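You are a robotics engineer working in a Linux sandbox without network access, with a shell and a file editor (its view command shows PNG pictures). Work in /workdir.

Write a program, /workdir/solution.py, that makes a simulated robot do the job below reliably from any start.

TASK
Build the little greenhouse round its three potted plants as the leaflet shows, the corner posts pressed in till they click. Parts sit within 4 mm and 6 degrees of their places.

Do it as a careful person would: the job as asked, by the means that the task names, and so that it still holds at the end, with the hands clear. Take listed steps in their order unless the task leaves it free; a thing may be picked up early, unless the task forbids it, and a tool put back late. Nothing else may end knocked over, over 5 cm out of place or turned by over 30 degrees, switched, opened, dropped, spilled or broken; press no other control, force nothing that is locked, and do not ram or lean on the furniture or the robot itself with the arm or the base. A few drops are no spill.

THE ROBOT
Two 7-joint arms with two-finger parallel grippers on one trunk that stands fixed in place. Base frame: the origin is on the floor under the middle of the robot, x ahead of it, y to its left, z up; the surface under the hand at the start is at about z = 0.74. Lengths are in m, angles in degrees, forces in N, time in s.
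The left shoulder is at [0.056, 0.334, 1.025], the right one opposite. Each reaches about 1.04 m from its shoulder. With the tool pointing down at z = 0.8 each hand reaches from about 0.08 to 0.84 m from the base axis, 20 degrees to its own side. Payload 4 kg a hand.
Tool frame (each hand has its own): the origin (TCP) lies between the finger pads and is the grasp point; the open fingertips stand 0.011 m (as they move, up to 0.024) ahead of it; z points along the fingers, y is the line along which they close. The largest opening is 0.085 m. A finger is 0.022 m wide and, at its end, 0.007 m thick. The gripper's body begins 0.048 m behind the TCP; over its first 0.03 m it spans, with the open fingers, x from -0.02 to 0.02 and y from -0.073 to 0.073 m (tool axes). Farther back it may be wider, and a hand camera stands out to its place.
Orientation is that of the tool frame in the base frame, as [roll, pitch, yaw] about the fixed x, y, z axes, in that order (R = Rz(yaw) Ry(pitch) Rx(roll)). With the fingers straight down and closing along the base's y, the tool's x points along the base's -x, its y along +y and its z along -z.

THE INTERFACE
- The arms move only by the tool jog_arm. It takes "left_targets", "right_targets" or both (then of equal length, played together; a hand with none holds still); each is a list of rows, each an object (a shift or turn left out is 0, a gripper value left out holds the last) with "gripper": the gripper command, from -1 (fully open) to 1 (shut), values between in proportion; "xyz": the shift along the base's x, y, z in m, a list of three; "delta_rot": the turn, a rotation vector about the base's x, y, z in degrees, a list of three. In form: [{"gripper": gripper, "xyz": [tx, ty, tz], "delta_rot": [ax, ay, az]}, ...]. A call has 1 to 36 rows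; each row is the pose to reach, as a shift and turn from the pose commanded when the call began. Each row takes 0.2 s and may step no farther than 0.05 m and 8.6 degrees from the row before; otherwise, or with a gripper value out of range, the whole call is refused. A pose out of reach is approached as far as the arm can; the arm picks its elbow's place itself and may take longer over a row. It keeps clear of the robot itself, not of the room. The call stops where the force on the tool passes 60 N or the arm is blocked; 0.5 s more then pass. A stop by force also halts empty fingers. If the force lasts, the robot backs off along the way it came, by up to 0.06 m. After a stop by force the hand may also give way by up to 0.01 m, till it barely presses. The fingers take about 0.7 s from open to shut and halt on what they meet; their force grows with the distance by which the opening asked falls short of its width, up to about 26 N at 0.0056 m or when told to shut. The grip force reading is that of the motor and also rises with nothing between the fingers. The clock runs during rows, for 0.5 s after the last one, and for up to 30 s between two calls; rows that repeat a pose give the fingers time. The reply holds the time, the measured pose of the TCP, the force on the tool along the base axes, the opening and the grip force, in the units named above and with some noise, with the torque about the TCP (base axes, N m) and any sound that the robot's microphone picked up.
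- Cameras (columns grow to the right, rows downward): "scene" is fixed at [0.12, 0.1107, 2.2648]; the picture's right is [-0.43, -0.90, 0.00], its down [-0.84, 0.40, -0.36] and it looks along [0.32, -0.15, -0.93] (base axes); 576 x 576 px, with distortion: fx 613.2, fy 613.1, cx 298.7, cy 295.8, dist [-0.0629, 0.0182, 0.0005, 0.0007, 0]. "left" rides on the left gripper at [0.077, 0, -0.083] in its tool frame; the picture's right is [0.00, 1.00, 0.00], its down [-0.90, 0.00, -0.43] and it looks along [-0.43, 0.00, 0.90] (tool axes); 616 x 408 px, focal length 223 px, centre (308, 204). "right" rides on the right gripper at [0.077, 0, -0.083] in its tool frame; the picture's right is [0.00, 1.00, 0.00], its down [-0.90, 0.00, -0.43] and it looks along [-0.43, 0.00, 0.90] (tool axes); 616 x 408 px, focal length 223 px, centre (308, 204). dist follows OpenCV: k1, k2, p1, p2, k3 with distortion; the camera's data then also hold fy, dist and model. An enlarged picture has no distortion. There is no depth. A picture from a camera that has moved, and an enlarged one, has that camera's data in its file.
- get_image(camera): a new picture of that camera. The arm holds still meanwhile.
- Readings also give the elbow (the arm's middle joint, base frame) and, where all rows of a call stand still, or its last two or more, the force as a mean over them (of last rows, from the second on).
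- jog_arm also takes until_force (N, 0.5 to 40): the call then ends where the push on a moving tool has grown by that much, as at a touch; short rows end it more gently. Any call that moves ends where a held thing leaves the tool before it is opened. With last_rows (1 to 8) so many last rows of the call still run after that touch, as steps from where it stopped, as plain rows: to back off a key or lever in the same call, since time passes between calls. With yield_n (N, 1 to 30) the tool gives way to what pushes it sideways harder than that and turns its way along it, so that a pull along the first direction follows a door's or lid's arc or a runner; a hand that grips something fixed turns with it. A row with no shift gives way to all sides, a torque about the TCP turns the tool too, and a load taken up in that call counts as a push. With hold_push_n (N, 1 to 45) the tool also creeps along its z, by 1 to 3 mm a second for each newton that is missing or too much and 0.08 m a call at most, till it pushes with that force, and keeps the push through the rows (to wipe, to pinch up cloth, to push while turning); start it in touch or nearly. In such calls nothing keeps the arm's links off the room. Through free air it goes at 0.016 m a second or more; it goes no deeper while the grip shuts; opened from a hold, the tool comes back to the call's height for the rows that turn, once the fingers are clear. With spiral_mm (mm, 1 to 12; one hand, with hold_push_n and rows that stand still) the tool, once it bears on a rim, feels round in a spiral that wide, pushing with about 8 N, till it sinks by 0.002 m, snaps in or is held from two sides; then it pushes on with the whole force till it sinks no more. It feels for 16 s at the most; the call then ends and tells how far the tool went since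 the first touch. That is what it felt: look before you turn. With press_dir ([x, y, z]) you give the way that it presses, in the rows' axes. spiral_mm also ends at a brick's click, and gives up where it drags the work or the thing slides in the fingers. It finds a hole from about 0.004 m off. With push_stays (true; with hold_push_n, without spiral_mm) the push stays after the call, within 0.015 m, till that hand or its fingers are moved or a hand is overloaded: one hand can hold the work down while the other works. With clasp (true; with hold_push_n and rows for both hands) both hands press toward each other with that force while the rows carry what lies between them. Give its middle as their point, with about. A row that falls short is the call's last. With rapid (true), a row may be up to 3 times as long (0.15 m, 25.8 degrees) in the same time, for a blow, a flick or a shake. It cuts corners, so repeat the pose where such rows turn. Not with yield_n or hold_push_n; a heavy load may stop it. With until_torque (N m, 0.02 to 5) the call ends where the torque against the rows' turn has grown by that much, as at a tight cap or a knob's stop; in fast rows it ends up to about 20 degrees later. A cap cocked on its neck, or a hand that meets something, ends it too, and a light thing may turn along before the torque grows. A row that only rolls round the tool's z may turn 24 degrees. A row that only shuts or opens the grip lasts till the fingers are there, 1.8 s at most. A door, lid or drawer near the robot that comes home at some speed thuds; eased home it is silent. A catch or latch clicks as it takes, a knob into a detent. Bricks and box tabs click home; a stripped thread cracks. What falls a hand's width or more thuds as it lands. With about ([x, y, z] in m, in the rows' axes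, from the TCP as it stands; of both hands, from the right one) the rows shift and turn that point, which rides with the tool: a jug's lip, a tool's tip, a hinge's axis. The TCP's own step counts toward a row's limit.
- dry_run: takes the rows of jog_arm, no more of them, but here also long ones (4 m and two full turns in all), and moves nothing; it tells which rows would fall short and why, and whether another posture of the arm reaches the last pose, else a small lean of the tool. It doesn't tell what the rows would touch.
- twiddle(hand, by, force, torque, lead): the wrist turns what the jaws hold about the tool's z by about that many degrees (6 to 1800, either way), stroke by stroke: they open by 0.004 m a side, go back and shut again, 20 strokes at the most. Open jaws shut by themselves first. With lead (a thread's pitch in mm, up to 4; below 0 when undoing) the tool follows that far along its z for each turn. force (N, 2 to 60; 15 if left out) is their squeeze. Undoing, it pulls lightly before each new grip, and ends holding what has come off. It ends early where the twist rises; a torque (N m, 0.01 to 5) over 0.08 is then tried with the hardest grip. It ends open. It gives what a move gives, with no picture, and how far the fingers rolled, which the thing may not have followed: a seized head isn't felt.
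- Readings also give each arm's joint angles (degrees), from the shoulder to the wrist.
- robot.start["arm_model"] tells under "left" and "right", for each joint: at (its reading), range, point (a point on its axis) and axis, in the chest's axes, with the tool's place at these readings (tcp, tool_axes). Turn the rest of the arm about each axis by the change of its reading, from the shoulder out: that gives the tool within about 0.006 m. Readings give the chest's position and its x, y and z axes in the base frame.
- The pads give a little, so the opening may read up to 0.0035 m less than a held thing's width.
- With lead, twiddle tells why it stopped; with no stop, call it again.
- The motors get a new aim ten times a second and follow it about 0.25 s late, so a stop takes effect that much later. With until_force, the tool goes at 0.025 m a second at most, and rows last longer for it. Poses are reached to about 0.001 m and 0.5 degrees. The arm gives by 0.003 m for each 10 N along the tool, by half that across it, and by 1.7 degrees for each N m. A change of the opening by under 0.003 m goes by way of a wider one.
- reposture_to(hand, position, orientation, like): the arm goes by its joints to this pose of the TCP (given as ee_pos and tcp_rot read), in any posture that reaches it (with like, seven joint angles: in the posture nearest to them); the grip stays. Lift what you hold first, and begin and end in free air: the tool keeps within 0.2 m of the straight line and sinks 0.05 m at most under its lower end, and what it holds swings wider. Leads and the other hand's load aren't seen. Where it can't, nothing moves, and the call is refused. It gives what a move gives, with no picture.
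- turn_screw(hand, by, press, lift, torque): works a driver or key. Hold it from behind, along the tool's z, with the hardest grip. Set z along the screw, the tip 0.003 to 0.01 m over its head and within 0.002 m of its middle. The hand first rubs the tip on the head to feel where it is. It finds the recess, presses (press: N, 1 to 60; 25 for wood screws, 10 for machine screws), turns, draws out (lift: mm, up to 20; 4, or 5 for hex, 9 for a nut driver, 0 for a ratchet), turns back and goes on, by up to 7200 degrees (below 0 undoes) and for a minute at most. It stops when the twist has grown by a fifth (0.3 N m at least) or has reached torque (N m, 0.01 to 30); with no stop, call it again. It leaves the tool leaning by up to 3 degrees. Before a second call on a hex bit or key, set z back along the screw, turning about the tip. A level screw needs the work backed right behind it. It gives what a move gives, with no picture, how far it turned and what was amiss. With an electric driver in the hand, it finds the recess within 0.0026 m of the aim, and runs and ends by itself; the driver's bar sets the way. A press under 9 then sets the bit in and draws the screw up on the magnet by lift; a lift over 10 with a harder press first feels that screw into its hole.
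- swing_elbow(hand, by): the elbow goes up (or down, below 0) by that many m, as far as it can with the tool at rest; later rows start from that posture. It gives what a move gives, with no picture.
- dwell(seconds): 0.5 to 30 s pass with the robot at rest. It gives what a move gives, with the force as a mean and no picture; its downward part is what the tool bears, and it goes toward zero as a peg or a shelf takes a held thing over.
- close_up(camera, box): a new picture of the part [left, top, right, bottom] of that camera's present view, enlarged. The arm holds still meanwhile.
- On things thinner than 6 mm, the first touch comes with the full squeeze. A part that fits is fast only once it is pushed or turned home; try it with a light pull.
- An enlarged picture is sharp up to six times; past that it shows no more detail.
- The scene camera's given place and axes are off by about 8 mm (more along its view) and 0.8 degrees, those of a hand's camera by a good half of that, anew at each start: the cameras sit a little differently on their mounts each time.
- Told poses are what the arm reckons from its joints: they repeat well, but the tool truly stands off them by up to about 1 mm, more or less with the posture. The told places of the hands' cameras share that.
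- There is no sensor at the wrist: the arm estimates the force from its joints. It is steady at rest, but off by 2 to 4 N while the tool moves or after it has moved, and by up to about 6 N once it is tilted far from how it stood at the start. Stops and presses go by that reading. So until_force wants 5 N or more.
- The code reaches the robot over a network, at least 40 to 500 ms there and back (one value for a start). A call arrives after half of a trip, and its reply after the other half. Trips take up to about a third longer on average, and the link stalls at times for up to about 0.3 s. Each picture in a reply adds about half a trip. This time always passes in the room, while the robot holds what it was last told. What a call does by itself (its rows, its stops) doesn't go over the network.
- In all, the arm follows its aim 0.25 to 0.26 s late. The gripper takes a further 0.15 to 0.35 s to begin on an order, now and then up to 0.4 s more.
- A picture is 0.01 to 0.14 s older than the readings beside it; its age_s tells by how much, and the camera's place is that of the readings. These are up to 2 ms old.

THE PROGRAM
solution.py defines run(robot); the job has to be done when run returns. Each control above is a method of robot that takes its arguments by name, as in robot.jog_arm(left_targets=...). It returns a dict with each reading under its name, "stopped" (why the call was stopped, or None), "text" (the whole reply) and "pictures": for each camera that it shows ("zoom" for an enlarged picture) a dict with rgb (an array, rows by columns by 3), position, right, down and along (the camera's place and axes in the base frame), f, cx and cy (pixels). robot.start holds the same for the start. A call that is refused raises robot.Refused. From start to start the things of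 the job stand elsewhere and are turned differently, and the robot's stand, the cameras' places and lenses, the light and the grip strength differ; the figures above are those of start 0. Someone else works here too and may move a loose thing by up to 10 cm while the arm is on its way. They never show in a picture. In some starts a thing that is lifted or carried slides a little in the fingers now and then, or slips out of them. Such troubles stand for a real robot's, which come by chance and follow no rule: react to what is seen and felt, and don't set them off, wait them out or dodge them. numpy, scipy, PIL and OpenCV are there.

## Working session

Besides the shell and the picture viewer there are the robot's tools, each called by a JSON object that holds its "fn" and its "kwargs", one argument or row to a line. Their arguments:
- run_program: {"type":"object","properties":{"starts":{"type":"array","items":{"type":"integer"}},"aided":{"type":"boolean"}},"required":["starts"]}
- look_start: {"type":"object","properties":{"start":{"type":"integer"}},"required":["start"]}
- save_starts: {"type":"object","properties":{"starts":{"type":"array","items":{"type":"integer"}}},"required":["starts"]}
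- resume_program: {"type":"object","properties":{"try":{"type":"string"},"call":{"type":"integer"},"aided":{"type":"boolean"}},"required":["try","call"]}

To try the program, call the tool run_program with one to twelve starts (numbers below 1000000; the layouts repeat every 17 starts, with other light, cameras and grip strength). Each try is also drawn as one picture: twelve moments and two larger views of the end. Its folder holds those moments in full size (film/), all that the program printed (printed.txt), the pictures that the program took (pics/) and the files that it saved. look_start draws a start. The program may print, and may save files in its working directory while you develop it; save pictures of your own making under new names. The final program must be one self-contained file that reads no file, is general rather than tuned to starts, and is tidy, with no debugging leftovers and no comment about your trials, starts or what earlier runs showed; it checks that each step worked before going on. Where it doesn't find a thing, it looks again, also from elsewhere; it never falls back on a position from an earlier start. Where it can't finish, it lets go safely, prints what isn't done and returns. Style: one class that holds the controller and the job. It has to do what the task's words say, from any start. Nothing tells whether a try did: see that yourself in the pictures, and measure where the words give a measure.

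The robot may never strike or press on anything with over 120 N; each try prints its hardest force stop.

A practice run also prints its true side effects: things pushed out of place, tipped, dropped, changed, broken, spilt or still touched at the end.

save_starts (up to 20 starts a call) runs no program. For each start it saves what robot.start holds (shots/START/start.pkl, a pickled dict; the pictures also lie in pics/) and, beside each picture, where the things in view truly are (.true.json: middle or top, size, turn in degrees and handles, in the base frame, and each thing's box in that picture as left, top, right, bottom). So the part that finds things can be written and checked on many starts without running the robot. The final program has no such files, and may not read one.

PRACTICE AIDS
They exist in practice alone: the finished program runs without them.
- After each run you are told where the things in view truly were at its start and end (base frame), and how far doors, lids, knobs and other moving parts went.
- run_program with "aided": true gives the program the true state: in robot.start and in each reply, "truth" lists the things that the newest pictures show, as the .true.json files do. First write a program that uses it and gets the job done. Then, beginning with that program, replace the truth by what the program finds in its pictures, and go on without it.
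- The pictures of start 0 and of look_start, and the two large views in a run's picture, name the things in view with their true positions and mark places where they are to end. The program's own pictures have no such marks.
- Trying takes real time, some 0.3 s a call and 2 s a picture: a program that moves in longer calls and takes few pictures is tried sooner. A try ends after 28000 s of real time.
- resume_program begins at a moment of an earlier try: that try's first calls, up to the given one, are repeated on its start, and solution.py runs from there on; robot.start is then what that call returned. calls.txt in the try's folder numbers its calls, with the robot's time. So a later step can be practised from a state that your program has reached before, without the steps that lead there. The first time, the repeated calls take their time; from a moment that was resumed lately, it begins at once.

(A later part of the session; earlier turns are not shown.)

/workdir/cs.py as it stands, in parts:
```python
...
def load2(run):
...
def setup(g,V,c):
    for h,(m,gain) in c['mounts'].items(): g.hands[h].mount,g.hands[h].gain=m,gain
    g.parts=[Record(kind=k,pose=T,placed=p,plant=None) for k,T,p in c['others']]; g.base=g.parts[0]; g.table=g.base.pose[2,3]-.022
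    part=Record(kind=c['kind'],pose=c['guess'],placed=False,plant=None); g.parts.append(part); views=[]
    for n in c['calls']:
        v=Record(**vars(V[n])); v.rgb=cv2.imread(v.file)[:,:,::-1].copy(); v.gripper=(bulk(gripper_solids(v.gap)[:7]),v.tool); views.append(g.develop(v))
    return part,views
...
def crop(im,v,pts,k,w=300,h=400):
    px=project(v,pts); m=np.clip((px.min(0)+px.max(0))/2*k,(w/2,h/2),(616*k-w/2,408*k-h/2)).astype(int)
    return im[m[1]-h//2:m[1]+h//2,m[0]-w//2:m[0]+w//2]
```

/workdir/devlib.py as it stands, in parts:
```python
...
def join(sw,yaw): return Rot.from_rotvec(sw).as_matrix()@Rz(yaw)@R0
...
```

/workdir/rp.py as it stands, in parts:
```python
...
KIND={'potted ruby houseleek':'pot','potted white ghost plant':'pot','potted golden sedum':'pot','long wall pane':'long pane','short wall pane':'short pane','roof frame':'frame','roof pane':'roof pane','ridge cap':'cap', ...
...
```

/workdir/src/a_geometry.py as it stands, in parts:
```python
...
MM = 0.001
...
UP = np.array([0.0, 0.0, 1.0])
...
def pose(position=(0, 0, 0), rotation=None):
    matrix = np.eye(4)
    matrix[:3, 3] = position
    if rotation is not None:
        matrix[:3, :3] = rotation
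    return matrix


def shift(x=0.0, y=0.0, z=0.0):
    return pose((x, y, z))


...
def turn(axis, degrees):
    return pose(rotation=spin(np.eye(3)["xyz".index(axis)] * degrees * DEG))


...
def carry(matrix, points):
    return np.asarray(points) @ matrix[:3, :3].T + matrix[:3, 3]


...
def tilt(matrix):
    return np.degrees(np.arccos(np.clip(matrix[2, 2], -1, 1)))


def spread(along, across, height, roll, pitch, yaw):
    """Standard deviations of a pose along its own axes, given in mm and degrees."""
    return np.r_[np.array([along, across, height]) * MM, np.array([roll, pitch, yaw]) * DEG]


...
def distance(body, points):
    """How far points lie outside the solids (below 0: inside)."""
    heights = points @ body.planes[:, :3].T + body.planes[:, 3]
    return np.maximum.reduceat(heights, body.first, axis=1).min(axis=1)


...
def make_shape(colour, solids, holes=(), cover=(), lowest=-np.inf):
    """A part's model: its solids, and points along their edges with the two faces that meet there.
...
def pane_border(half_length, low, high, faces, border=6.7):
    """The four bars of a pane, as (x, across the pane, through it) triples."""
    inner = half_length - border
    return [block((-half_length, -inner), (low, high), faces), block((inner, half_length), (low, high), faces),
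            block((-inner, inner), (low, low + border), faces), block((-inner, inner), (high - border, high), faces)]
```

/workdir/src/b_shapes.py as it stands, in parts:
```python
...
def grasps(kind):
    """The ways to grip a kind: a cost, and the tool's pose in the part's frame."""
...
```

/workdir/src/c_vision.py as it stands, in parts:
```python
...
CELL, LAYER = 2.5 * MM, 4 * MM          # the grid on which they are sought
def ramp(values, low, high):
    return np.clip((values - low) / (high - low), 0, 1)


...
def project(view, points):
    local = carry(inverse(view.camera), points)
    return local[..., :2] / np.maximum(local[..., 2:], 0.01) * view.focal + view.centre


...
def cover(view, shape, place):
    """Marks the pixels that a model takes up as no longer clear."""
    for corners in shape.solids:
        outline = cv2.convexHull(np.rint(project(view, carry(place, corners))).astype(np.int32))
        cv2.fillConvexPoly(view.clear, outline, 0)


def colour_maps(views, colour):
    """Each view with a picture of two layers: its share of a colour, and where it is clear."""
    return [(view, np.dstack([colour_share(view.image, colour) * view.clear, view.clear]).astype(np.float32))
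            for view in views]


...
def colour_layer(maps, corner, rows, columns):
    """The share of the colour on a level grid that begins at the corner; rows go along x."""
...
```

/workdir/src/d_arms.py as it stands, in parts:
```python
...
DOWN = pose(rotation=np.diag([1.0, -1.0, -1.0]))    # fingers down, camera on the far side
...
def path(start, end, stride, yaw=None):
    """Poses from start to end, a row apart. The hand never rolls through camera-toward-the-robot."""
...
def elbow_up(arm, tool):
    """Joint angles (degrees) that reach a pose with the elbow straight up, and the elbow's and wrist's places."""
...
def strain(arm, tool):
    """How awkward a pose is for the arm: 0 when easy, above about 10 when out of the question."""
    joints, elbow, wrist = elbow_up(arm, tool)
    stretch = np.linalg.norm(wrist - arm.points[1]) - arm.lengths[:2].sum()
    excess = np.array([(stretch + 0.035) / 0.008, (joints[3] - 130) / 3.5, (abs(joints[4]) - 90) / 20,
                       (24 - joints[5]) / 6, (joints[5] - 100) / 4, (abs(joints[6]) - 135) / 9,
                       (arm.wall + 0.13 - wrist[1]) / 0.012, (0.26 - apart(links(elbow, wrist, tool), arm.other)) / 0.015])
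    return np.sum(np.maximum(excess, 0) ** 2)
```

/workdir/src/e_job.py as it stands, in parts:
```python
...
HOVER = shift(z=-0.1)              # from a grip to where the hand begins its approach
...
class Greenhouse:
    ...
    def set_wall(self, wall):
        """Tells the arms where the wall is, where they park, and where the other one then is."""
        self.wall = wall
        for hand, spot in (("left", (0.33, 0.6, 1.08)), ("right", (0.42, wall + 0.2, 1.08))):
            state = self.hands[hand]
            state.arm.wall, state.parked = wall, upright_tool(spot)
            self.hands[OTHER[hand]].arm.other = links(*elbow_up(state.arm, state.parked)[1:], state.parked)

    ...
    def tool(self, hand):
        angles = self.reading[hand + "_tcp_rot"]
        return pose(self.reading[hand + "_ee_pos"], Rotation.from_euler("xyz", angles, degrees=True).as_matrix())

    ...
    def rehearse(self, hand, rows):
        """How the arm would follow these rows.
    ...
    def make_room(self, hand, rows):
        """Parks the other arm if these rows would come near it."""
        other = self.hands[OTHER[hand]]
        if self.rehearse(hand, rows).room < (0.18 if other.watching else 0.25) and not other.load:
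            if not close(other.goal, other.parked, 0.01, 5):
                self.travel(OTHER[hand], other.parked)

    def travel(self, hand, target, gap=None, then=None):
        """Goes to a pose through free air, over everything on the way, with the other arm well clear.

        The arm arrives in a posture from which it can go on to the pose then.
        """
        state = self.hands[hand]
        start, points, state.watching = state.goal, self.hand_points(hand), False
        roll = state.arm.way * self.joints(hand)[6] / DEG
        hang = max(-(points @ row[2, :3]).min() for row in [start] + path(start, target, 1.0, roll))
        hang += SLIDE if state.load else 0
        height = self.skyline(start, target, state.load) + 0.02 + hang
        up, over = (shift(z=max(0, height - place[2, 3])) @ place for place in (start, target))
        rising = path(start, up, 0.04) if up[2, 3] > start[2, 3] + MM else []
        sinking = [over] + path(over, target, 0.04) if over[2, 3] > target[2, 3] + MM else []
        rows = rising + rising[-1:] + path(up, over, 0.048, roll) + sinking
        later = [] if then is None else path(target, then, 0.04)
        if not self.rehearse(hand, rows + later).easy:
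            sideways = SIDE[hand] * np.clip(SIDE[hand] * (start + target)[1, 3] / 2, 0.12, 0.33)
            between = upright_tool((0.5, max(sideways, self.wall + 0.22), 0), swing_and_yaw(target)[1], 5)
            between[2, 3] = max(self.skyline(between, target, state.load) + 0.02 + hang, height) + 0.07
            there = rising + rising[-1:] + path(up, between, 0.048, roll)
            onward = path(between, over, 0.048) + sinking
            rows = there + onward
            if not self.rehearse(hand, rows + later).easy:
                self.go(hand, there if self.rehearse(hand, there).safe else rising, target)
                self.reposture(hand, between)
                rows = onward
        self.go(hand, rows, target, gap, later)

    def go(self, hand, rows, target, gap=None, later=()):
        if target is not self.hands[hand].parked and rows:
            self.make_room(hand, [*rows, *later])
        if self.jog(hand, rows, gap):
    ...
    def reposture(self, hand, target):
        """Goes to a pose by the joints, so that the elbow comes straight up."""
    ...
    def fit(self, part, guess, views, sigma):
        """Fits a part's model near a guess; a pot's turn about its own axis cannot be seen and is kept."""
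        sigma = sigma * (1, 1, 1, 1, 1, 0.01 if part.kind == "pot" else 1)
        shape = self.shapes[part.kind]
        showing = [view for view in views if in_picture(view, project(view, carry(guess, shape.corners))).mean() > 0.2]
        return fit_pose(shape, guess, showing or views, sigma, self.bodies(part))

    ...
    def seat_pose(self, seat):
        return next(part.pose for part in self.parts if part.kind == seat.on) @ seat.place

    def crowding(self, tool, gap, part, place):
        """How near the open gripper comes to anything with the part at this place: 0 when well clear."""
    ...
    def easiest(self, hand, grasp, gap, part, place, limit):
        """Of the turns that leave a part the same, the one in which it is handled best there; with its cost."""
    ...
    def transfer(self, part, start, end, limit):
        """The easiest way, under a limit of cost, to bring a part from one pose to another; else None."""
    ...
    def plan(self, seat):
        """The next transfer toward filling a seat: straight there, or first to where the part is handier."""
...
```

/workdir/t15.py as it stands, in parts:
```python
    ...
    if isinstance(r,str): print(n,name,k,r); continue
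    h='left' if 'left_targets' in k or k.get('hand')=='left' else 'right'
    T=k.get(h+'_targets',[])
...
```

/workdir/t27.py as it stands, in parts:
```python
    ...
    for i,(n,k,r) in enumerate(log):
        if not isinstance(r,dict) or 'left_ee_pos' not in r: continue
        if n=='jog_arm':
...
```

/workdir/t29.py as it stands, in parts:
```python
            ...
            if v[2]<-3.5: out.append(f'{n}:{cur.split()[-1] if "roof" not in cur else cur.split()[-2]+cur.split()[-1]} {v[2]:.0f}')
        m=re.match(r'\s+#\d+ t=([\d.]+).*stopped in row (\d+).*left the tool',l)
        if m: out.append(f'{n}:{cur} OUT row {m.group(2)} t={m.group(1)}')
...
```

```bash
cd /workdir && cat > t31.py <<'E'
from cs import *
np.set_printoptions(precision=2)
g,V,C,log=load2('015_start112')
c=[c for c in C if c['kind']=='cap' and c['who']=='take'][0]
part,views=setup(g,V,c); g.set_wall(g.base.pose[1,3]-.625); g.reading=log[442][2]
print(part.pose.round(3))
seat=g.seats[-1]; site=g.seat_pose(seat)
R=[]
for (cost,grasp) in grasps('cap'):
  for hand in g.hands:
    for k in (0,180):
        tw=turn('z',k); tool=part.pose@tw@grasp; arm=g.hands[hand].arm
        st=max(strain(arm,t) for t in (tool,tool@HOVER,shift(z=.13)@tool)); lean=tilt(tool@DOWN)
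        cr=g.crowding(tool,.017,part,part.pose@tw)
        R.append((cost+st+cr+(lean/45)**2+(lean/55)**6,hand,k,round(tilt(grasp@DOWN)),round(cost,1),round(st,1),round(cr,1),round(lean),[elbow_up(arm,t)[0].round() for t in(tool,tool@HOVER,shift(z=.13)@tool)],tool))
R.sort(key=lambda r:r[0])
for r in R[:8]+[r for r in R if r[1]=='right'][:4]: print(round(r[0],1),*r[1:8],*r[8])
E
python3 t31.py
```

```text
[[ 0.23  0.63 -0.74  0.42]
 [-0.97  0.15 -0.18  0.25]
 [-0.    0.76  0.65  0.75]
 [ 0.    0.    0.    1.  ]]
7.6 right 180 0 2.6 0.0 3.3 49 [ 78.  60.   0.  86.  83.  44. -44.] [ 86.  51.   0.  93.  75.  49. -42.] [ 78.  47.   0.  86.  69.  47. -25.]
8.4 right 180 0 0.6 0.0 6.1 49 [ 78.  61.   0.  86.  83.  44. -44.] [ 86.  51.   0.  93.  75.  49. -42.] [ 78.  47.   0.  86.  69.  47. -25.]
10.5 right 180 12 2.0 1.4 5.2 51 [ 75.  57.   0.  99. 113.  37. -72.] [ 82.  46.   0. 110. 105.  40. -70.] [ 75.  42.   0.  99.  91.  33. -45.]
11.9 right 180 12 0.0 1.4 8.7 51 [ 74.  57.   0.  99. 114.  37. -72.] [ 82.  46.   0. 110. 106.  40. -70.] [ 74.  42.   0.  99.  92.  33. -45.]
12.2 right 180 15 4.2 0.0 6.0 51 [ 81.  68.   0.  65.  61.  63. -23.] [ 88.  62.   0.  66.  55.  70. -21.] [ 81.  56.   0.  65.  56.  69. -11.]
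12.4 right 0 0 2.6 4.9 3.2 49 [ 78.  60.   0.  86.  83.  44. 136.] [ 86.  51.   0.  93.  75.  49. 138.] [ 78.  47.   0.  86.  69.  47. 155.]
13.1 right 0 0 0.6 4.8 6.0 49 [ 78.  61.   0.  86.  83.  44. 136.] [ 86.  51.   0.  93.  75.  49. 138.] [ 78.  47.   0.  86.  69.  47. 155.]
13.8 right 180 15 2.2 0.0 9.7 51 [ 81.  69.   0.  65.  61.  62. -23.] [ 88.  62.   0.  66.  56.  70. -21.] [ 81.  57.   0.  65.  56.  69. -12.]
7.6 right 180 0 2.6 0.0 3.3 49 [ 78.  60.   0.  86.  83.  44. -44.] [ 86.  51.   0.  93.  75.  49. -42.] [ 78.  47.   0.  86.  69.  47. -25.]
8.4 right 180 0 0.6 0.0 6.1 49 [ 78.  61.   0.  86.  83.  44. -44.] [ 86.  51.   0.  93.  75.  49. -42.] [ 78.  47.   0.  86.  69.  47. -25.]
10.5 right 180 12 2.0 1.4 5.2 51 [ 75.  57.   0.  99. 113.  37. -72.] [ 82.  46.   0. 110. 105.  40. -70.] [ 75.  42.   0.  99.  91.  33. -45.]
11.9 right 180 12 0.0 1.4 8.7 51 [ 74.  57.   0.  99. 114.  37. -72.] [ 82.  46.   0. 110. 106.  40. -70.] [ 74.  42.   0.  99.  92.  33. -45.]
```

```bash
cd /workdir && cat >> t31.py <<'E'
p=g.plan(seat) if 0 else g.transfer(part,part.pose,site,40); print(p.cost,p.hand,tilt(p.grasp@DOWN),elbow_up(g.hands[p.hand].arm,p.start@p.grasp)[0].round())
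for cost,grasp in grasps('cap'):
    if tilt(grasp@DOWN)<13: print(round(cost,1),round(tilt(grasp@DOWN)),[(h,round(g.easiest(h,grasp,17,part,part.pose,99)[0],1),round(g.easiest(h,grasp,17,part,site,99)[0],1)) for h in g.hands])
print([(p.kind,p.placed) for p in g.parts], g.wall, g.base.pose[:3,3])
E
python3 t31.py | tail -7; grep "survey" runs/015_start112/dev.txt | tail -12 | cut -c1-250
```

```text
11.9 right 180 12 0.0 1.4 8.7 51 [ 74.  57.   0.  99. 114.  37. -72.] [ 82.  46.   0. 110. 106.  40. -70.] [ 74.  42.   0.  99.  92.  33. -45.]
16.329396228317528 left 21.999999999999996 [ 59.  55.   0. 133.  85.  52.  98.]
0.6 0 [('left', np.float64(84.2), np.float64(1.4)), ('right', np.float64(8.3), 99)]
0.0 12 [('left', np.float64(26.5), np.float64(1.0)), ('right', np.float64(12.4), np.float64(38.0))]
2.6 0 [('left', np.float64(81.2), np.float64(1.1)), ('right', np.float64(5.5), 99)]
2.0 12 [('left', np.float64(23.3), np.float64(0.4)), ('right', np.float64(9.0), np.float64(39.2))]
[('base', True), ('frame', True), ('post', True), ('post', True), ('post', True), ('post', True), ('pot', True), ('pot', True), ('pot', True), ('roof pane', True), ('roof pane', True), ('long pane', True), ('long pane', True), ('short pane', True), ('short pane', True), ('cap', False)] -0.5398597144172296 [0.62 0.09 0.76]
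#4 t=9 survey wall -0.5349999999999998
#67 t=112 survey frame[ 752 -279  749] post[732 350 765] post[731 410 765] post[731 470 765] post[732 291 766] pot[ 484 -356  757] pot[ 659 -140  748] pot[760 -12 739] roof pane[514 380 756] roof pane[ 499 -190  748] cap[423 253 748] long pane[629 38
#444 t=753 survey examine [(2, 39, 21), (2, 35, 22), (49, 94, 50), (51, 46, 20)] [[227.0, 635.0, -738.0, 423.0], [-974.0, 145.0, -175.0, 253.0], [-5.0, 759.0, 652.0, 748.0]]
#480 t=804 survey cap[422 252 748]
#486 t=816 survey examine [(1, 50, 20), (2, 51, 20), (51, 45, 18), (49, 92, 49)] [[228.0, 636.0, -737.0, 423.0], [-974.0, 145.0, -176.0, 253.0], [-5.0, 758.0, 652.0, 748.0]]
#521 t=868 survey cap[422 253 749]
#527 t=880 survey examine [(2, 35, 23), (1, 43, 23), (51, 44, 20), (49, 95, 50)] [[228.0, 636.0, -737.0, 423.0], [-974.0, 148.0, -174.0, 253.0], [-2.0, 758.0, 653.0, 748.0]]
#562 t=931 survey cap[423 253 748]
#568 t=943 survey examine [(0, 39, 23), (2, 35, 22), (51, 43, 20), (49, 85, 49)] [[229.0, 634.0, -739.0, 423.0], [-973.0, 146.0, -176.0, 253.0], [-3.0, 759.0, 651.0, 748.0]]
```

```bash
cd /workdir && cat t9.py | head -40; python3 t9.py 2>&1 | cut -c1-260 > v/t9_old.txt; sed -i 's|(joints\[3\] - 130) / 3.5|(joints[3] - 130) / 2.3|' src/d_arms.py; python3 t9.py 2>&1 | cut -c1-260 > v/t9_new.txt; diff v/t9_old.txt v/t9_new.txt | head -40
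```

```text
# offline planner test on true layouts
from t3 import *
def world(s):
    start=pickle.load(open(f'shots/{s}/start.pkl','rb')); g=Greenhouse(Record(start=start)); L=layout(s)
    post=np.mean([t['centre'] for t in L if t['name']=='corner post'],0)
    bx=round((post[0]-.108-.575)/.05)*.05+.575; by=round((post[1]-.295+.015)/.05)*.05-.015
    g.base=Record(kind='base',pose=shift(bx,by,.762)@turn('z',-90),placed=True,plant=None); g.parts=[g.base]; g.set_wall(by-.625)
    for t in L:
        k=KIND.get(t['name'])
        if k and k!='base':
            c=g.shapes[k].corners; mid=(c.min(0)+c.max(0))/2; R=turn('z',t['yaw'])
            if t['tilt']>30: R=R@(turn('y',80.3) if k=='pot' else turn('x',49))
            g.parts.append(Record(kind=k,pose=pose(t['centre'])@R@pose(-mid),placed=False,plant=t['name'][7:] if k=='pot' else None))
    f=f'v/parts{s}.pkl'
    if os.path.exists(f):
        for k,T,pl in pickle.load(open(f,'rb')):
            for p in g.parts:
                if p.kind==k and p.plant==pl and tilt(T)>30: p.pose=T
    return g
def one(s):
    g=world(s); out=[]; t=time.time()
    for seat in g.seats:
      while not seat.part:
        try: p=g.plan(seat)
        except Setback as e:
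            out.append(f'{seat.name}: FAIL'); p=Record(part=[q for q in g.parts if q.kind==seat.kind and not q.placed and q.plant==seat.plant][0],end=g.seat_pose(seat),final=True)
        else:
            a,b=p.start@p.grasp,p.end@p.grasp
            if p.cost>6 or not p.final or tilt(p.start)>20: out.append(f"{seat.name} {p.hand[0].upper()}{p.cost:.0f}({tilt(p.grasp@DOWN):.0f}) y{swing_and_yaw(a)[1]:.0f}>{swing_and_yaw(b)[1]:.0f} t{tilt(a@DOWN):.0f}>{tilt(b@DOWN):.0f}"+('' if p.final else f' STAGE {p.end[:3,3]}')+';')
        p.part.pose=p.end
        if p.final: p.part.placed=True; seat.part=p.part
    return f'{s} {g.base.pose[:2,3]} {time.time()-t:.0f}s '+' '.join(out)
if __name__=='__main__':
    from multiprocessing import Pool
    for r in Pool(2).imap(one,[int(a) for a in sys.argv[1:]] or range(17)): print(r,flush=True)
2c2
< 1 [ 0.625 -0.015] 5s potted white ghost plant R7(45) y86>90 t35>45; near roof pane R11(30) y-153>27 t30>15;
---
> 1 [ 0.625 -0.015] 4s potted white ghost plant R7(45) y86>90 t35>45; near roof pane R11(30) y-153>27 t30>15;
4c4
< 3 [0.625 0.085] 4s 
---
> 3 [0.625 0.085] 3s 
6c6
< 5 [0.575 0.085] 4s near roof pane R11(30) y-143>27 t30>15;
---
> 5 [0.575 0.085] 3s near roof pane R11(30) y-143>27 t30>15;
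11c11
< 10 [0.625 0.085] 26s potted ruby houseleek R8(90) y-88>-43 t11>11 STAGE [0.454 0.004 0.757]; potted ruby houseleek R6(45) y-42>0 t35>45; near roof pane R2(22) y-28>-28 t22>22 STAGE [0.475 0.035 0.74 ]; ridge cap L7(12) y-72>-90 t49>12;
---
> 10 [0.625 0.085] 27s potted ruby houseleek R8(90) y-88>-43 t11>11 STAGE [0.454 0.004 0.757]; potted ruby houseleek R6(45) y-42>0 t35>45; near roof pane R2(22) y-28>-28 t22>22 STAGE [0.475 0.035 0.74 ]; ridge cap L7(12) y-72>-90 t49>12;
```

```bash
cd /workdir && cat > t32.py <<'E'
from cs import *
np.set_printoptions(precision=2)
g,V,C,log=load2('015_start112')
c=[c for c in C if c['kind']=='cap' and c['who']=='take'][0]
part,views=setup(g,V,c); g.set_wall(g.base.pose[1,3]-.625); g.reading=log[442][2]
seat=g.seats[-1]
for i in range(2):
    t=time.time(); p=g.plan(seat); arm=g.hands[p.hand].arm
    print(round(time.time()-t),p.cost,p.final,p.hand,tilt(p.grasp@DOWN),elbow_up(arm,p.start@p.grasp@HOVER)[0].round(),elbow_up(arm,p.end@p.grasp@HOVER)[0].round(),p.end[:3].round(2).tolist())
    if p.final: break
    part.pose=p.end
E
python3 t32.py
```

```text
1 17.536236861014956 True left 21.999999999999996 [ 73.  44.   0. 130.  61.  56. 115.] [  9.  38.   0.  60. -22.  79.  85.] [[0.0, 1.0, 0.0, 0.62], [-1.0, 0.0, -0.0, 0.09], [-0.0, -0.0, 1.0, 0.9]]
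```

```bash
cd /workdir && python3 - <<'E'
s=open('src/e_job.py').read()
old='''                self.reposture(hand, between)
                rows = onward
'''
new='''                self.reposture(hand, between)
                rows = onward
                if not self.rehearse(hand, rows + later).safe:
                    self.make_room(hand, rows)
                    self.reposture(hand, shift(z=0.06) @ over)
                    rows = path(state.goal, target, 0.04)
'''
assert old in s
open('src/e_job.py','w').write(s.replace(old,new))
E
cat > t33.py <<'E'
# drop cases: show overviews of dropped things
from cs import *
def cases(pat):
    for d in sorted(glob.glob('runs/'+pat)):
        g,V,C,log=load2(d[5:])
        for c in C:
            if c['who']=='drop': yield d[5:],g,V,c,log
if __name__=='__main__':
    for run,g,V,c,log in cases('014*'):
        part,views=setup(g,V,c)
        T={tuple(t['centre']):t for v in views for t in v.truth if KIND.get(t['name'])==c['kind']}
        print(run,c['calls'][0],c['kind'],[(t['centre'],t['tilt']) for t in T.values() if t['tilt']>5])
    print(list(T.values())[0])
E
python3 t33.py
```

```text
014_start68 164 short pane [([0.577, 0.313, 0.774], 88)]
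014_start68 208 short pane [([0.577, 0.313, 0.774], 88), ([0.747, -0.025, 0.764], 99)]
014_start68 252 long pane []
014_start68 296 long pane [([0.671, 0.161, 0.775], 77)]
014_start69 162 short pane [([0.652, 0.58, 0.741], 90)]
014_start69 206 short pane [([0.652, 0.58, 0.741], 90), ([0.65, 0.1, 0.811], 90)]
014_start69 251 long pane [([0.666, 0.272, 0.793], 19)]
014_start69 288 long pane [([0.673, 0.271, 0.795], 11)]
014_start70 164 short pane []
014_start70 208 short pane [([0.526, 0.445, 0.76], 113)]
014_start70 252 long pane [([0.554, 0.295, 0.807], 39)]
014_start70 299 long pane [([0.554, 0.295, 0.807], 39), ([0.682, 0.272, 0.768], 96)]
014_start71 164 short pane [([0.518, 0.514, 0.758], 111)]
014_start71 208 short pane [([0.518, 0.515, 0.757], 110), ([0.581, 0.424, 0.772], 90)]
014_start71 252 long pane [([0.639, 0.21, 0.791], 49)]
014_start71 296 long pane [([0.631, 0.364, 0.807], 7), ([0.638, 0.21, 0.79], 51)]
014_start73 163 short pane [([0.46, 0.311, 0.764], 91)]
014_start73 207 short pane [([0.46, 0.311, 0.764], 91)]
014_start73 251 long pane [([0.681, 0.377, 0.768], 96)]
014_start73 297 long pane [([0.681, 0.377, 0.768], 96)]
014_start81 121 post [([0.622, 0.006, 0.776], 96)]
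014_start81 186 short pane [([0.518, 0.333, 0.796], 33)]
014_start81 230 short pane [([0.517, 0.314, 0.773], 73), ([0.59, 0.2, 0.774], 90)]
014_start81 274 long pane [([0.692, 0.338, 0.766], 90)]
014_start81 328 long pane [([0.691, 0.338, 0.766], 90)]
{'name': 'long wall pane', 'centre': [0.579, 0.342, 0.795], 'size': [0.189, 0.003, 0.093], 'yaw': -90.0, 'tilt': 3, 'foot_top_z': [0.749, 0.842]}
```

```bash
cd /workdir && cat > t34.py <<'E'
from t33 import *
def tumble(shape, maps, low, high, count, N=30000, chains=200):
    random, cell = np.random.default_rng(0), np.array([CELL, CELL, LAYER])
    size = ((high - low) / cell).astype(int)
    volume = np.dstack([colour_layer(maps, low + k * LAYER * UP, *size[:2]) for k in range(size[2])])
    inside, outside = probes(shape, None)
    middle = inside.mean(axis=0)
    points, signs = np.vstack([inside, outside]) - middle, np.repeat([1 / len(inside), -1 / len(outside)], [len(inside), len(outside)])
    weights = volume.ravel().astype(float) ** 4
    turns = Rotation.random(N, random)
    seeds = np.c_[np.unravel_index(random.choice(volume.size, N, p=weights / weights.sum()), size)] * cell
    places = seeds - turns.apply(random.permutation(np.resize(points[:len(inside)], (N, 3))))
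    reach = np.linalg.norm(points, axis=1).max()
    def score(turns, places, field):
        at = points @ turns.as_matrix().transpose(0, 2, 1) + places[:, None]
        lowest = at[:, :len(inside), 2].min(axis=1)
        cells = np.clip(np.rint(at / cell).astype(int), 0, size - 1)
        return field[cells[..., 0], cells[..., 1], cells[..., 2]] @ signs - 30 * np.maximum(-lowest, 0)
    field = gaussian_filter(volume, (1.5, 1.5, .7))
    keep = np.argsort(-score(turns, places, field))[:chains]
    turns, places = turns[keep], places[keep]
    for step in np.geomspace(8, 1, 30) * MM:
        noise = random.normal(size=(chains, 20, 6)) * step * random.random((chains, 20, 1))
        noise[:, 0] = 0
        noise = noise.reshape(-1, 6)
        index = np.repeat(np.arange(chains), 20)
        tried, at = turns[index] * Rotation.from_rotvec(noise[:, 3:] / radii), places[index] + noise[:, :3]
        scores = score(tried, at, field if step > 3 * MM else volume).reshape(chains, 20)
        keep = np.arange(chains) * 20 + scores.argmax(axis=1)
        turns, places = tried[keep], at[keep]
    out=[]
    for k in np.argsort(-scores.max(axis=1)):
        T=pose(low + places[k], turns[k].as_matrix()) @ pose(-middle)
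        if len(out)<count and all(np.linalg.norm(places[k]-p)>.012 for _,p,_ in out): out.append((T,places[k],scores[k].max()))
    return [(T,s) for T,_,s in out]
from scipy.ndimage import gaussian_filter
_probes=probes
def probes(shape,resting):
    random = np.random.default_rng(0)
    cloud = shape.points[random.integers(len(shape.points), size=4000)] + random.normal(size=(4000, 3)) * 4 * MM
    depth = distance(shape.solid, cloud)
    def scattered(points, count=40):
        chosen = [points[0]]
        gaps = np.full(len(points), np.inf)
        while len(chosen) < count:
            gaps = np.minimum(gaps, np.linalg.norm(points - chosen[-1], axis=1))
            chosen.append(points[gaps.argmax()])
        return np.array(chosen)
    return (scattered(cloud[(depth < -0.9 * MM) & (depth > -3 * MM)]), scattered(cloud[(depth > 6 * MM) & (depth < 9 * MM)]))
def one(a):
    global radii
    run,g,V,c,log=a
    part,views=setup(g,V,c); g.parts.pop(); kind=c['kind']; shape=g.shapes[kind]
    if 'pane' in kind:
        half=94.5 if kind=='long pane' else 49.5
        shape=g.shapes[kind]=make_shape("green",[np.array(bar)[:, [0, 2, 1]] for bar in pane_border(half, 0, 93, (-1.5, 1.5))])
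    q=shape.points-shape.points.mean(0); radii=np.sqrt((q**2).sum(1).mean()-(q**2).mean(0))+.005
    for v in views:
        for p in g.parts:
            if p.kind!='base': cover(v,g.shapes[p.kind],p.pose)
    t=time.time(); maps=colour_maps(views,shape.colour[0])
    R=tumble(shape,maps,np.array([.3,-.6,g.table]),np.array([.88,.64,g.table+.14]),4); t=time.time()-t
    T={tuple(t['centre']):t for v in views for t in v.truth if KIND.get(t['name'])==kind}
    o=[]
    for P,s in R:
        f=g.fit(Record(kind=kind),P,views,spread(4,4,4,4,4,4)); m=carry(f.pose,mid(g,kind)); tt=min(T.values(),key=lambda t:np.linalg.norm(m-t['centre']))
        o.append(f"s{s:.2f} q{f.quality:.2f} d{np.linalg.norm(carry(P,mid(g,kind))-tt['centre'])*1000:.0f}>{np.linalg.norm(m-tt['centre'])*1000:.0f} t{90-abs(tilt(f.pose)-90):.0f}/{90-abs(tt['tilt']-90)}")
    return f"{run[9:]} {c['calls'][0]} {kind[:5]} {t:.1f}s n{sum(t['tilt']>5 for t in T.values())} "+' | '.join(o)
if __name__=='__main__':
    for a in cases('014*'): print(one(a),flush=True)
E
python3 t34.py
```

```text
68 164 short 1.5s n1 s0.68 q0.97 d1>1 t88/88 | s0.47 q0.44 d35>29 t82/88 | s0.46 q0.56 d14>16 t87/88 | s0.45 q0.39 d42>44 t77/88
68 208 short 1.5s n2 s0.70 q0.86 d1>2 t81/81 | s0.67 q0.95 d1>1 t88/88 | s0.58 q0.31 d81>81 t17/81 | s0.58 q0.33 d51>52 t90/81
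68 252 long  1.4s n0 s0.65 q0.35 d145>144 t90/0 | s0.57 q0.41 d122>124 t90/0 | s0.50 q0.44 d33>34 t86/0 | s0.49 q0.57 d59>65 t87/0
68 296 long  1.5s n1 s0.66 q0.94 d2>1 t77/77 | s0.52 q0.35 d117>117 t87/77 | s0.49 q0.46 d24>23 t17/0 | s0.48 q0.33 d28>27 t89/0
69 162 short 1.6s n1 s0.50 q0.93 d297>295 t27/1 | s0.50 q0.87 d305>306 t90/1 | s0.48 q0.53 d19>14 t67/90 | s0.48 q0.46 d113>113 t74/90
69 206 short 1.6s n2 s0.61 q0.51 d194>194 t73/90 | s0.58 q0.62 d195>199 t73/90 | s0.53 q0.36 d123>123 t34/90 | s0.52 q0.42 d203>199 t81/90
69 251 long  1.5s n1 s0.52 q0.17 d184>185 t86/19 | s0.50 q0.96 d11>1 t18/19 | s0.38 q0.70 d219>219 t73/3 | s0.38 q0.25 d22>23 t13/3
69 288 long  1.5s n1 s0.55 q0.14 d304>304 t86/3 | s0.51 q0.14 d177>177 t89/11 | s0.42 q0.32 d311>319 t87/3 | s0.42 q0.35 d78>74 t61/11
70 164 short 1.6s n0 s0.56 q0.43 d441>441 t28/2 | s0.52 q0.18 d299>298 t83/1 | s0.48 q0.48 d437>436 t76/2 | s0.48 q0.33 d437>443 t88/2
70 208 short 1.6s n1 s0.54 q0.47 d421>426 t23/3 | s0.49 q0.63 d449>451 t27/3 | s0.46 q0.39 d410>400 t49/3 | s0.45 q0.44 d452>452 t37/3
70 252 long  1.5s n1 s0.46 q0.29 d231>231 t3/2 | s0.42 q0.45 d244>244 t74/2 | s0.38 q0.32 d266>264 t82/2 | s0.38 q0.22 d85>75 t30/2
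70 299 long  1.5s n2 s0.46 q0.39 d274>273 t78/84 | s0.44 q0.31 d23>18 t14/39 | s0.44 q0.62 d455>456 t69/84 | s0.39 q0.49 d463>460 t14/84
71 164 short 1.6s n1 s0.57 q0.43 d6>3 t89/69 | s0.50 q0.34 d313>307 t38/69 | s0.49 q0.49 d11>9 t83/69 | s0.49 q0.33 d317>312 t82/69
71 208 short 1.6s n2 s0.72 q0.67 d20>20 t85/70 | s0.64 q0.87 d4>4 t89/90 | s0.62 q0.61 d43>40 t89/70 | s0.57 q0.52 d72>75 t87/90
71 252 long  1.6s n1 s0.47 q0.33 d83>83 t84/49 | s0.42 q0.20 d57>55 t89/3 | s0.40 q0.18 d142>147 t86/49 | s0.38 q0.09 d120>119 t88/3
71 296 long  1.5s n2 s0.52 q0.31 d384>383 t88/7 | s0.50 q0.27 d354>353 t48/7 | s0.48 q0.30 d408>408 t89/7 | s0.46 q0.33 d345>344 t43/7
73 163 short 1.6s n1 s0.46 q0.32 d311>312 t86/1 | s0.44 q0.53 d477>477 t51/89 | s0.43 q0.27 d338>338 t44/1 | s0.43 q0.25 d313>312 t60/1
73 207 short 1.7s n1 s0.64 q0.40 d231>228 t87/0 | s0.61 q0.43 d261>259 t79/0 | s0.59 q0.33 d295>289 t42/0 | s0.58 q0.42 d226>228 t41/0
73 251 long  1.7s n1 s0.72 q0.88 d1>2 t84/84 | s0.47 q0.31 d208>207 t88/84 | s0.44 q0.54 d184>184 t83/84 | s0.43 q0.52 d214>219 t84/84
73 297 long  1.6s n1 s0.41 q0.32 d304>302 t87/84 | s0.40 q0.43 d13>12 t77/84 | s0.39 q0.48 d327>327 t90/84 | s0.37 q0.32 d251>251 t58/84
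81 121 post 1.7s n1 s0.67 q0.38 d334>334 t27/0 | s0.65 q0.36 d296>299 t31/0 | s0.65 q0.28 d291>294 t8/0 | s0.64 q0.52 d441>442 t23/0
81 186 short 1.6s n1 s0.50 q0.55 d294>294 t78/33 | s0.49 q0.39 d317>311 t49/33 | s0.48 q0.37 d368>365 t51/33 | s0.47 q0.38 d324>320 t50/33
81 230 short 1.8s n2 s0.59 q0.34 d3>7 t85/73 | s0.49 q0.15 d353>353 t38/73 | s0.47 q0.48 d319>326 t79/73 | s0.44 q0.34 d354>353 t53/73
81 274 long  1.8s n1 s0.55 q0.21 d194>196 t88/3 | s0.49 q0.33 d56>55 t22/3 | s0.43 q0.52 d298>299 t90/90 | s0.39 q0.53 d408>407 t61/90
81 328 long  1.8s n1 s0.48 q0.34 d225>223 t67/90 | s0.45 q0.40 d243>243 t76/90 | s0.42 q0.44 d187>181 t59/90 | s0.40 q0.49 d165>168 t83/90
```

```bash
cd /workdir && cat > t35.py <<'E'
from t33 import *
want={('68',296),('70',208),('70',252),('71',252),('73',163),('81',121),('81',186),('81',274),('71',164)}
ims=[]
for run,g,V,c,log in cases('014*'):
    if (run[9:],c['calls'][0]) in want:
        part,views=setup(g,V,c)
        T={tuple(t['centre']):t for v in views for t in v.truth if KIND.get(t['name'])==c['kind'] and t['tilt']>5}
        m=np.array(list(T)[-1]); v=min(views,key=lambda v:np.linalg.norm((project(v,m[None])[0]-(308,204))/(308,204)))
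        im=crop(np.clip(v.rgb*g.hands[v.hand].gain,0,255).astype('u1')[:,:,::-1].copy(),v,m[None],1,400,300).copy()
        cv2.putText(im,f'{run[9:]} {c["calls"][0]} t{T[tuple(m)]["tilt"]}',(5,15),0,.5,(0,255,255)); ims.append(im)
cv2.imwrite('v/a.png',np.vstack([np.hstack(ims[i:i+3]) for i in(0,3,6)]))
E
python3 t35.py
```

```text
(no output)
```

View /workdir/v/a.png

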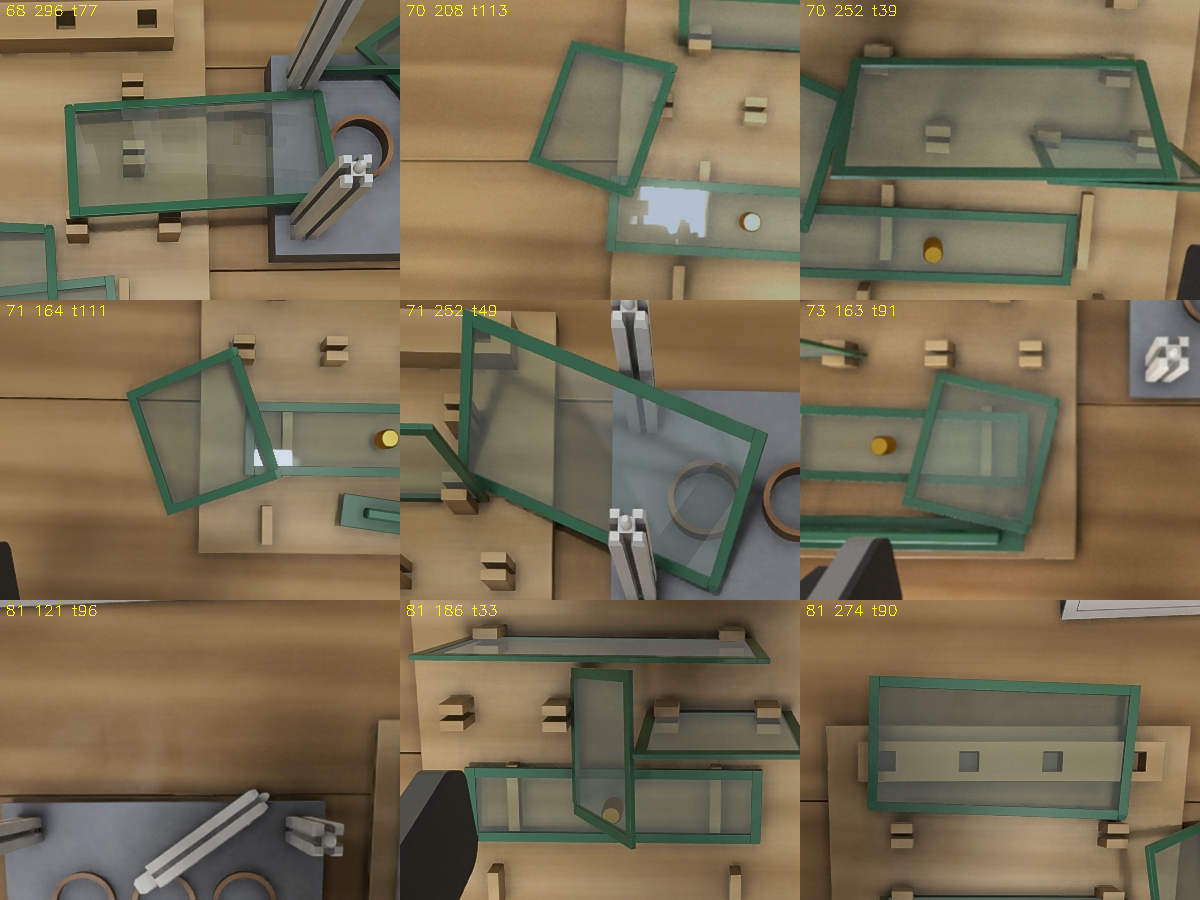

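```bash
cd /workdir && cat > t36.py <<'E'
from t33 import *
from scipy.ndimage import gaussian_filter
def probes2(shape):
    random = np.random.default_rng(0)
    cloud = random.uniform(shape.corners.min(0)-.009,shape.corners.max(0)+.009,(40000,3))
    depth = distance(shape.solid, cloud)
    def scattered(points, count=40):
        chosen = [points[0]]
        gaps = np.full(len(points), np.inf)
        while len(chosen) < count:
            gaps = np.minimum(gaps, np.linalg.norm(points - chosen[-1], axis=1))
            chosen.append(points[gaps.argmax()])
        return np.array(chosen)
    return (scattered(cloud[(depth < -0.9 * MM) & (depth > -3 * MM)]), scattered(cloud[(depth > 6 * MM) & (depth < 9 * MM)]))
def tumble(shape, maps, low, high, count, N=40000, chains=300):
    random, cell = np.random.default_rng(0), np.array([CELL, CELL, LAYER])
    size = ((high - low) / cell).astype(int)
    volume = np.dstack([colour_layer(maps, low + k * LAYER * UP, *size[:2]) for k in range(size[2])])
    inside, outside = probes2(shape)
    middle = inside.mean(axis=0)
    points, signs = np.vstack([inside, outside]) - middle, np.repeat([1 / len(inside), -1 / len(outside)], [len(inside), len(outside)])
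    q=inside-middle; radii=np.sqrt((q**2).sum(1).mean()-(q**2).mean(0))+.005
    weights = volume.ravel().astype(float) ** 4
    turns = Rotation.random(N, random)
    seeds = np.c_[np.unravel_index(random.choice(volume.size, N, p=weights / weights.sum()), size)] * cell
    places = seeds - turns.apply(random.permutation(np.resize(points[:len(inside)], (N, 3))))
    def score(turns, places, field):
        at = points @ turns.as_matrix().transpose(0, 2, 1) + places[:, None]
        lowest = at[:, :len(inside), 2].min(axis=1)
        cells = np.clip(np.rint(at / cell).astype(int), 0, size - 1)
        return field[cells[..., 0], cells[..., 1], cells[..., 2]] @ signs - 30 * np.maximum(-lowest, 0)
    volume[[0,-1]]=0; volume[:,[0,-1]]=0; volume[:,:,-1]=0
    field = gaussian_filter(volume, (1.5, 1.5, .7))
    keep = np.argsort(-score(turns, places, field))[:chains]
    turns, places = turns[keep], places[keep]
    for step in np.geomspace(10, 1, 40) * MM:
        noise = random.normal(size=(chains, 20, 6)) * step * random.random((chains, 20, 1))
        noise[:, 0] = 0
        noise = noise.reshape(-1, 6)
        index = np.repeat(np.arange(chains), 20)
        tried, at = turns[index] * Rotation.from_rotvec(noise[:, 3:] / radii), places[index] + noise[:, :3]
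        scores = score(tried, at, field if step > 3 * MM else volume).reshape(chains, 20)
        keep = np.arange(chains) * 20 + scores.argmax(axis=1)
        turns, places = tried[keep], at[keep]
    out=[]
    for k in np.argsort(-scores.max(axis=1)):
        T=pose(low + places[k], turns[k].as_matrix()) @ pose(-middle)
        if len(out)<count and all(np.linalg.norm(places[k]-p)>.012 for _,p,_ in out): out.append((T,places[k],scores[k].max()))
    return [(T,s) for T,_,s in out]
def one(a):
    run,c0=a; g,V,C,log=load2(run); c=[c for c in C if c['who']=='drop' and c['calls'][0]==c0][0]
    part,views=setup(g,V,c); g.parts.pop(); kind=c['kind']; shape=g.shapes[kind]
    for v in views:
        for p in g.parts:
            if p.kind!='base': cover(v,g.shapes[p.kind],p.pose)
    n=max(i for i in range(c0) if isinstance(log[i][2],dict) and log[i][0]=='jog_arm' and (log[i][1].get('left_targets',[{}])[-1].get('gripper')==.8 or 'left the tool' in log[i][2]['text']))
    spot=np.array(log[n][2]['left_ee_pos']); spot[2]=g.table
    t=time.time(); maps=colour_maps(views,shape.colour[0])
    if shape.colour[0]=='white':
        for v,m in maps: m[...,0]*=ramp(v.image.sum(-1),250,600)
    R=tumble(shape,maps,spot-(.19,.19,0),spot+(.19,.19,.14),6); t=time.time()-t
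    T={tuple(t['centre']):t for v in views for t in v.truth if KIND.get(t['name'])==kind}
    o=[]
    for P,s in R:
        f=g.fit(Record(kind=kind),P,views,spread(4,4,4,4,4,4)); m=carry(f.pose,mid(g,kind)); tt=min(T.values(),key=lambda t:np.linalg.norm(m-t['centre']))
        o.append((f.quality**3*s,f"s{s:.2f} q{f.quality:.2f} d{np.linalg.norm(carry(P,mid(g,kind))-tt['centre'])*1000:.0f}>{np.linalg.norm(m-tt['centre'])*1000:.0f} t{90-abs(tilt(f.pose)-90):.0f}/{90-abs(tt['tilt']-90)}"))
    return f"{run[9:]} {c['calls'][0]} {kind[:5]} {t:.1f}s {[(np.abs(t['centre']-spot)[:2].max()*1000).round().item() for t in T.values() if t['tilt']>5]} "+' | '.join(x for _,x in sorted(o)[::-1][:3])
if __name__=='__main__':
    from multiprocessing import Pool
    A=[(a[0],a[3]['calls'][0]) for a in cases('014*') if (a[0][9:],a[3]['calls'][0]) not in {('68',252),('69',288),('70',164),('73',297),('81',328),('73',207)}]
    for r in Pool(2).imap(one,A): print(r,flush=True)
E
python3 t36.py
```

```text
68 164 short 1.7s [56.0] s0.76 q0.96 d1>1 t88/88 | s0.55 q0.64 d12>7 t81/88 | s0.53 q0.45 d71>74 t85/88
68 208 short 1.7s [171.0, 167.0] s0.54 q0.83 d2>1 t82/81 | s0.54 q0.43 d49>44 t85/81 | s0.50 q0.39 d58>58 t71/81
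68 296 long  1.6s [91.0] s0.82 q0.95 d1>1 t77/77 | s0.49 q0.42 d29>30 t15/0 | s0.48 q0.26 d24>26 t77/77
69 162 short 1.4s [265.0] s0.12 q0.18 d131>131 t90/90 | s0.12 q0.08 d212>211 t65/90 | s0.15 q0.08 d140>141 t47/90
69 206 short 1.7s [441.0, 45.0] s0.60 q0.88 d2>1 t90/90 | s0.43 q0.68 d17>18 t90/90 | s0.49 q0.27 d25>27 t78/90
69 251 long  1.8s [120.0] s0.50 q0.95 d3>1 t19/19 | s0.40 q0.45 d25>34 t74/3 | s0.42 q0.33 d41>43 t85/3
70 208 short 1.7s [181.0] s0.62 q0.40 d56>59 t79/67 | s0.59 q0.35 d76>76 t3/67 | s0.63 q0.33 d65>63 t73/67
70 252 long  1.7s [24.0] s0.72 q0.94 d3>0 t38/39 | s0.46 q0.27 d41>41 t16/39 | s0.47 q0.26 d20>20 t16/39
70 299 long  1.7s [62.0, 66.0] s0.81 q0.90 d1>1 t83/84 | s0.72 q0.93 d3>1 t37/39 | s0.56 q0.72 d19>19 t13/39
71 164 short 1.5s [146.0] s0.68 q0.93 d3>3 t68/69 | s0.51 q0.31 d13>8 t86/69 | s0.53 q0.25 d60>57 t3/69
71 208 short 1.6s [244.0, 153.0] s0.63 q0.93 d4>4 t89/90 | s0.53 q0.43 d52>50 t76/90 | s0.46 q0.29 d59>56 t2/90
71 252 long  1.6s [127.0] s0.61 q0.99 d8>3 t50/49 | s0.43 q0.67 d237>236 t82/49 | s0.43 q0.28 d228>226 t32/49
71 296 long  1.6s [112.0, 42.0] s0.78 q0.82 d2>1 t50/51 | s0.46 q0.59 d23>24 t21/51 | s0.52 q0.45 d19>6 t78/51
73 163 short 1.5s [148.0] s0.55 q0.92 d4>2 t88/89 | s0.46 q0.46 d11>6 t86/89 | s0.47 q0.45 d46>49 t88/89
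73 251 long  1.6s [52.0] s0.40 q0.45 d168>174 t72/84 | s0.46 q0.32 d61>62 t5/1 | s0.43 q0.30 d56>53 t37/84
81 121 post 1.6s [106.0] s0.36 q0.87 d21>21 t72/84 | s0.36 q0.56 d11>7 t78/84 | s0.42 q0.52 d60>54 t15/84
81 186 short 1.6s [36.0] s0.57 q1.00 d6>2 t33/33 | s0.64 q0.92 d5>2 t32/33 | s0.52 q0.45 d18>17 t8/33
81 230 short 1.5s [66.0, 52.0] s0.74 q0.94 d3>2 t73/73 | s0.69 q0.92 d2>1 t90/90 | s0.59 q0.36 d137>137 t86/90
81 274 long  1.6s [60.0] s0.82 q0.99 d3>2 t90/90 | s0.59 q0.46 d44>39 t34/90 | s0.54 q0.22 d28>26 t90/90
```

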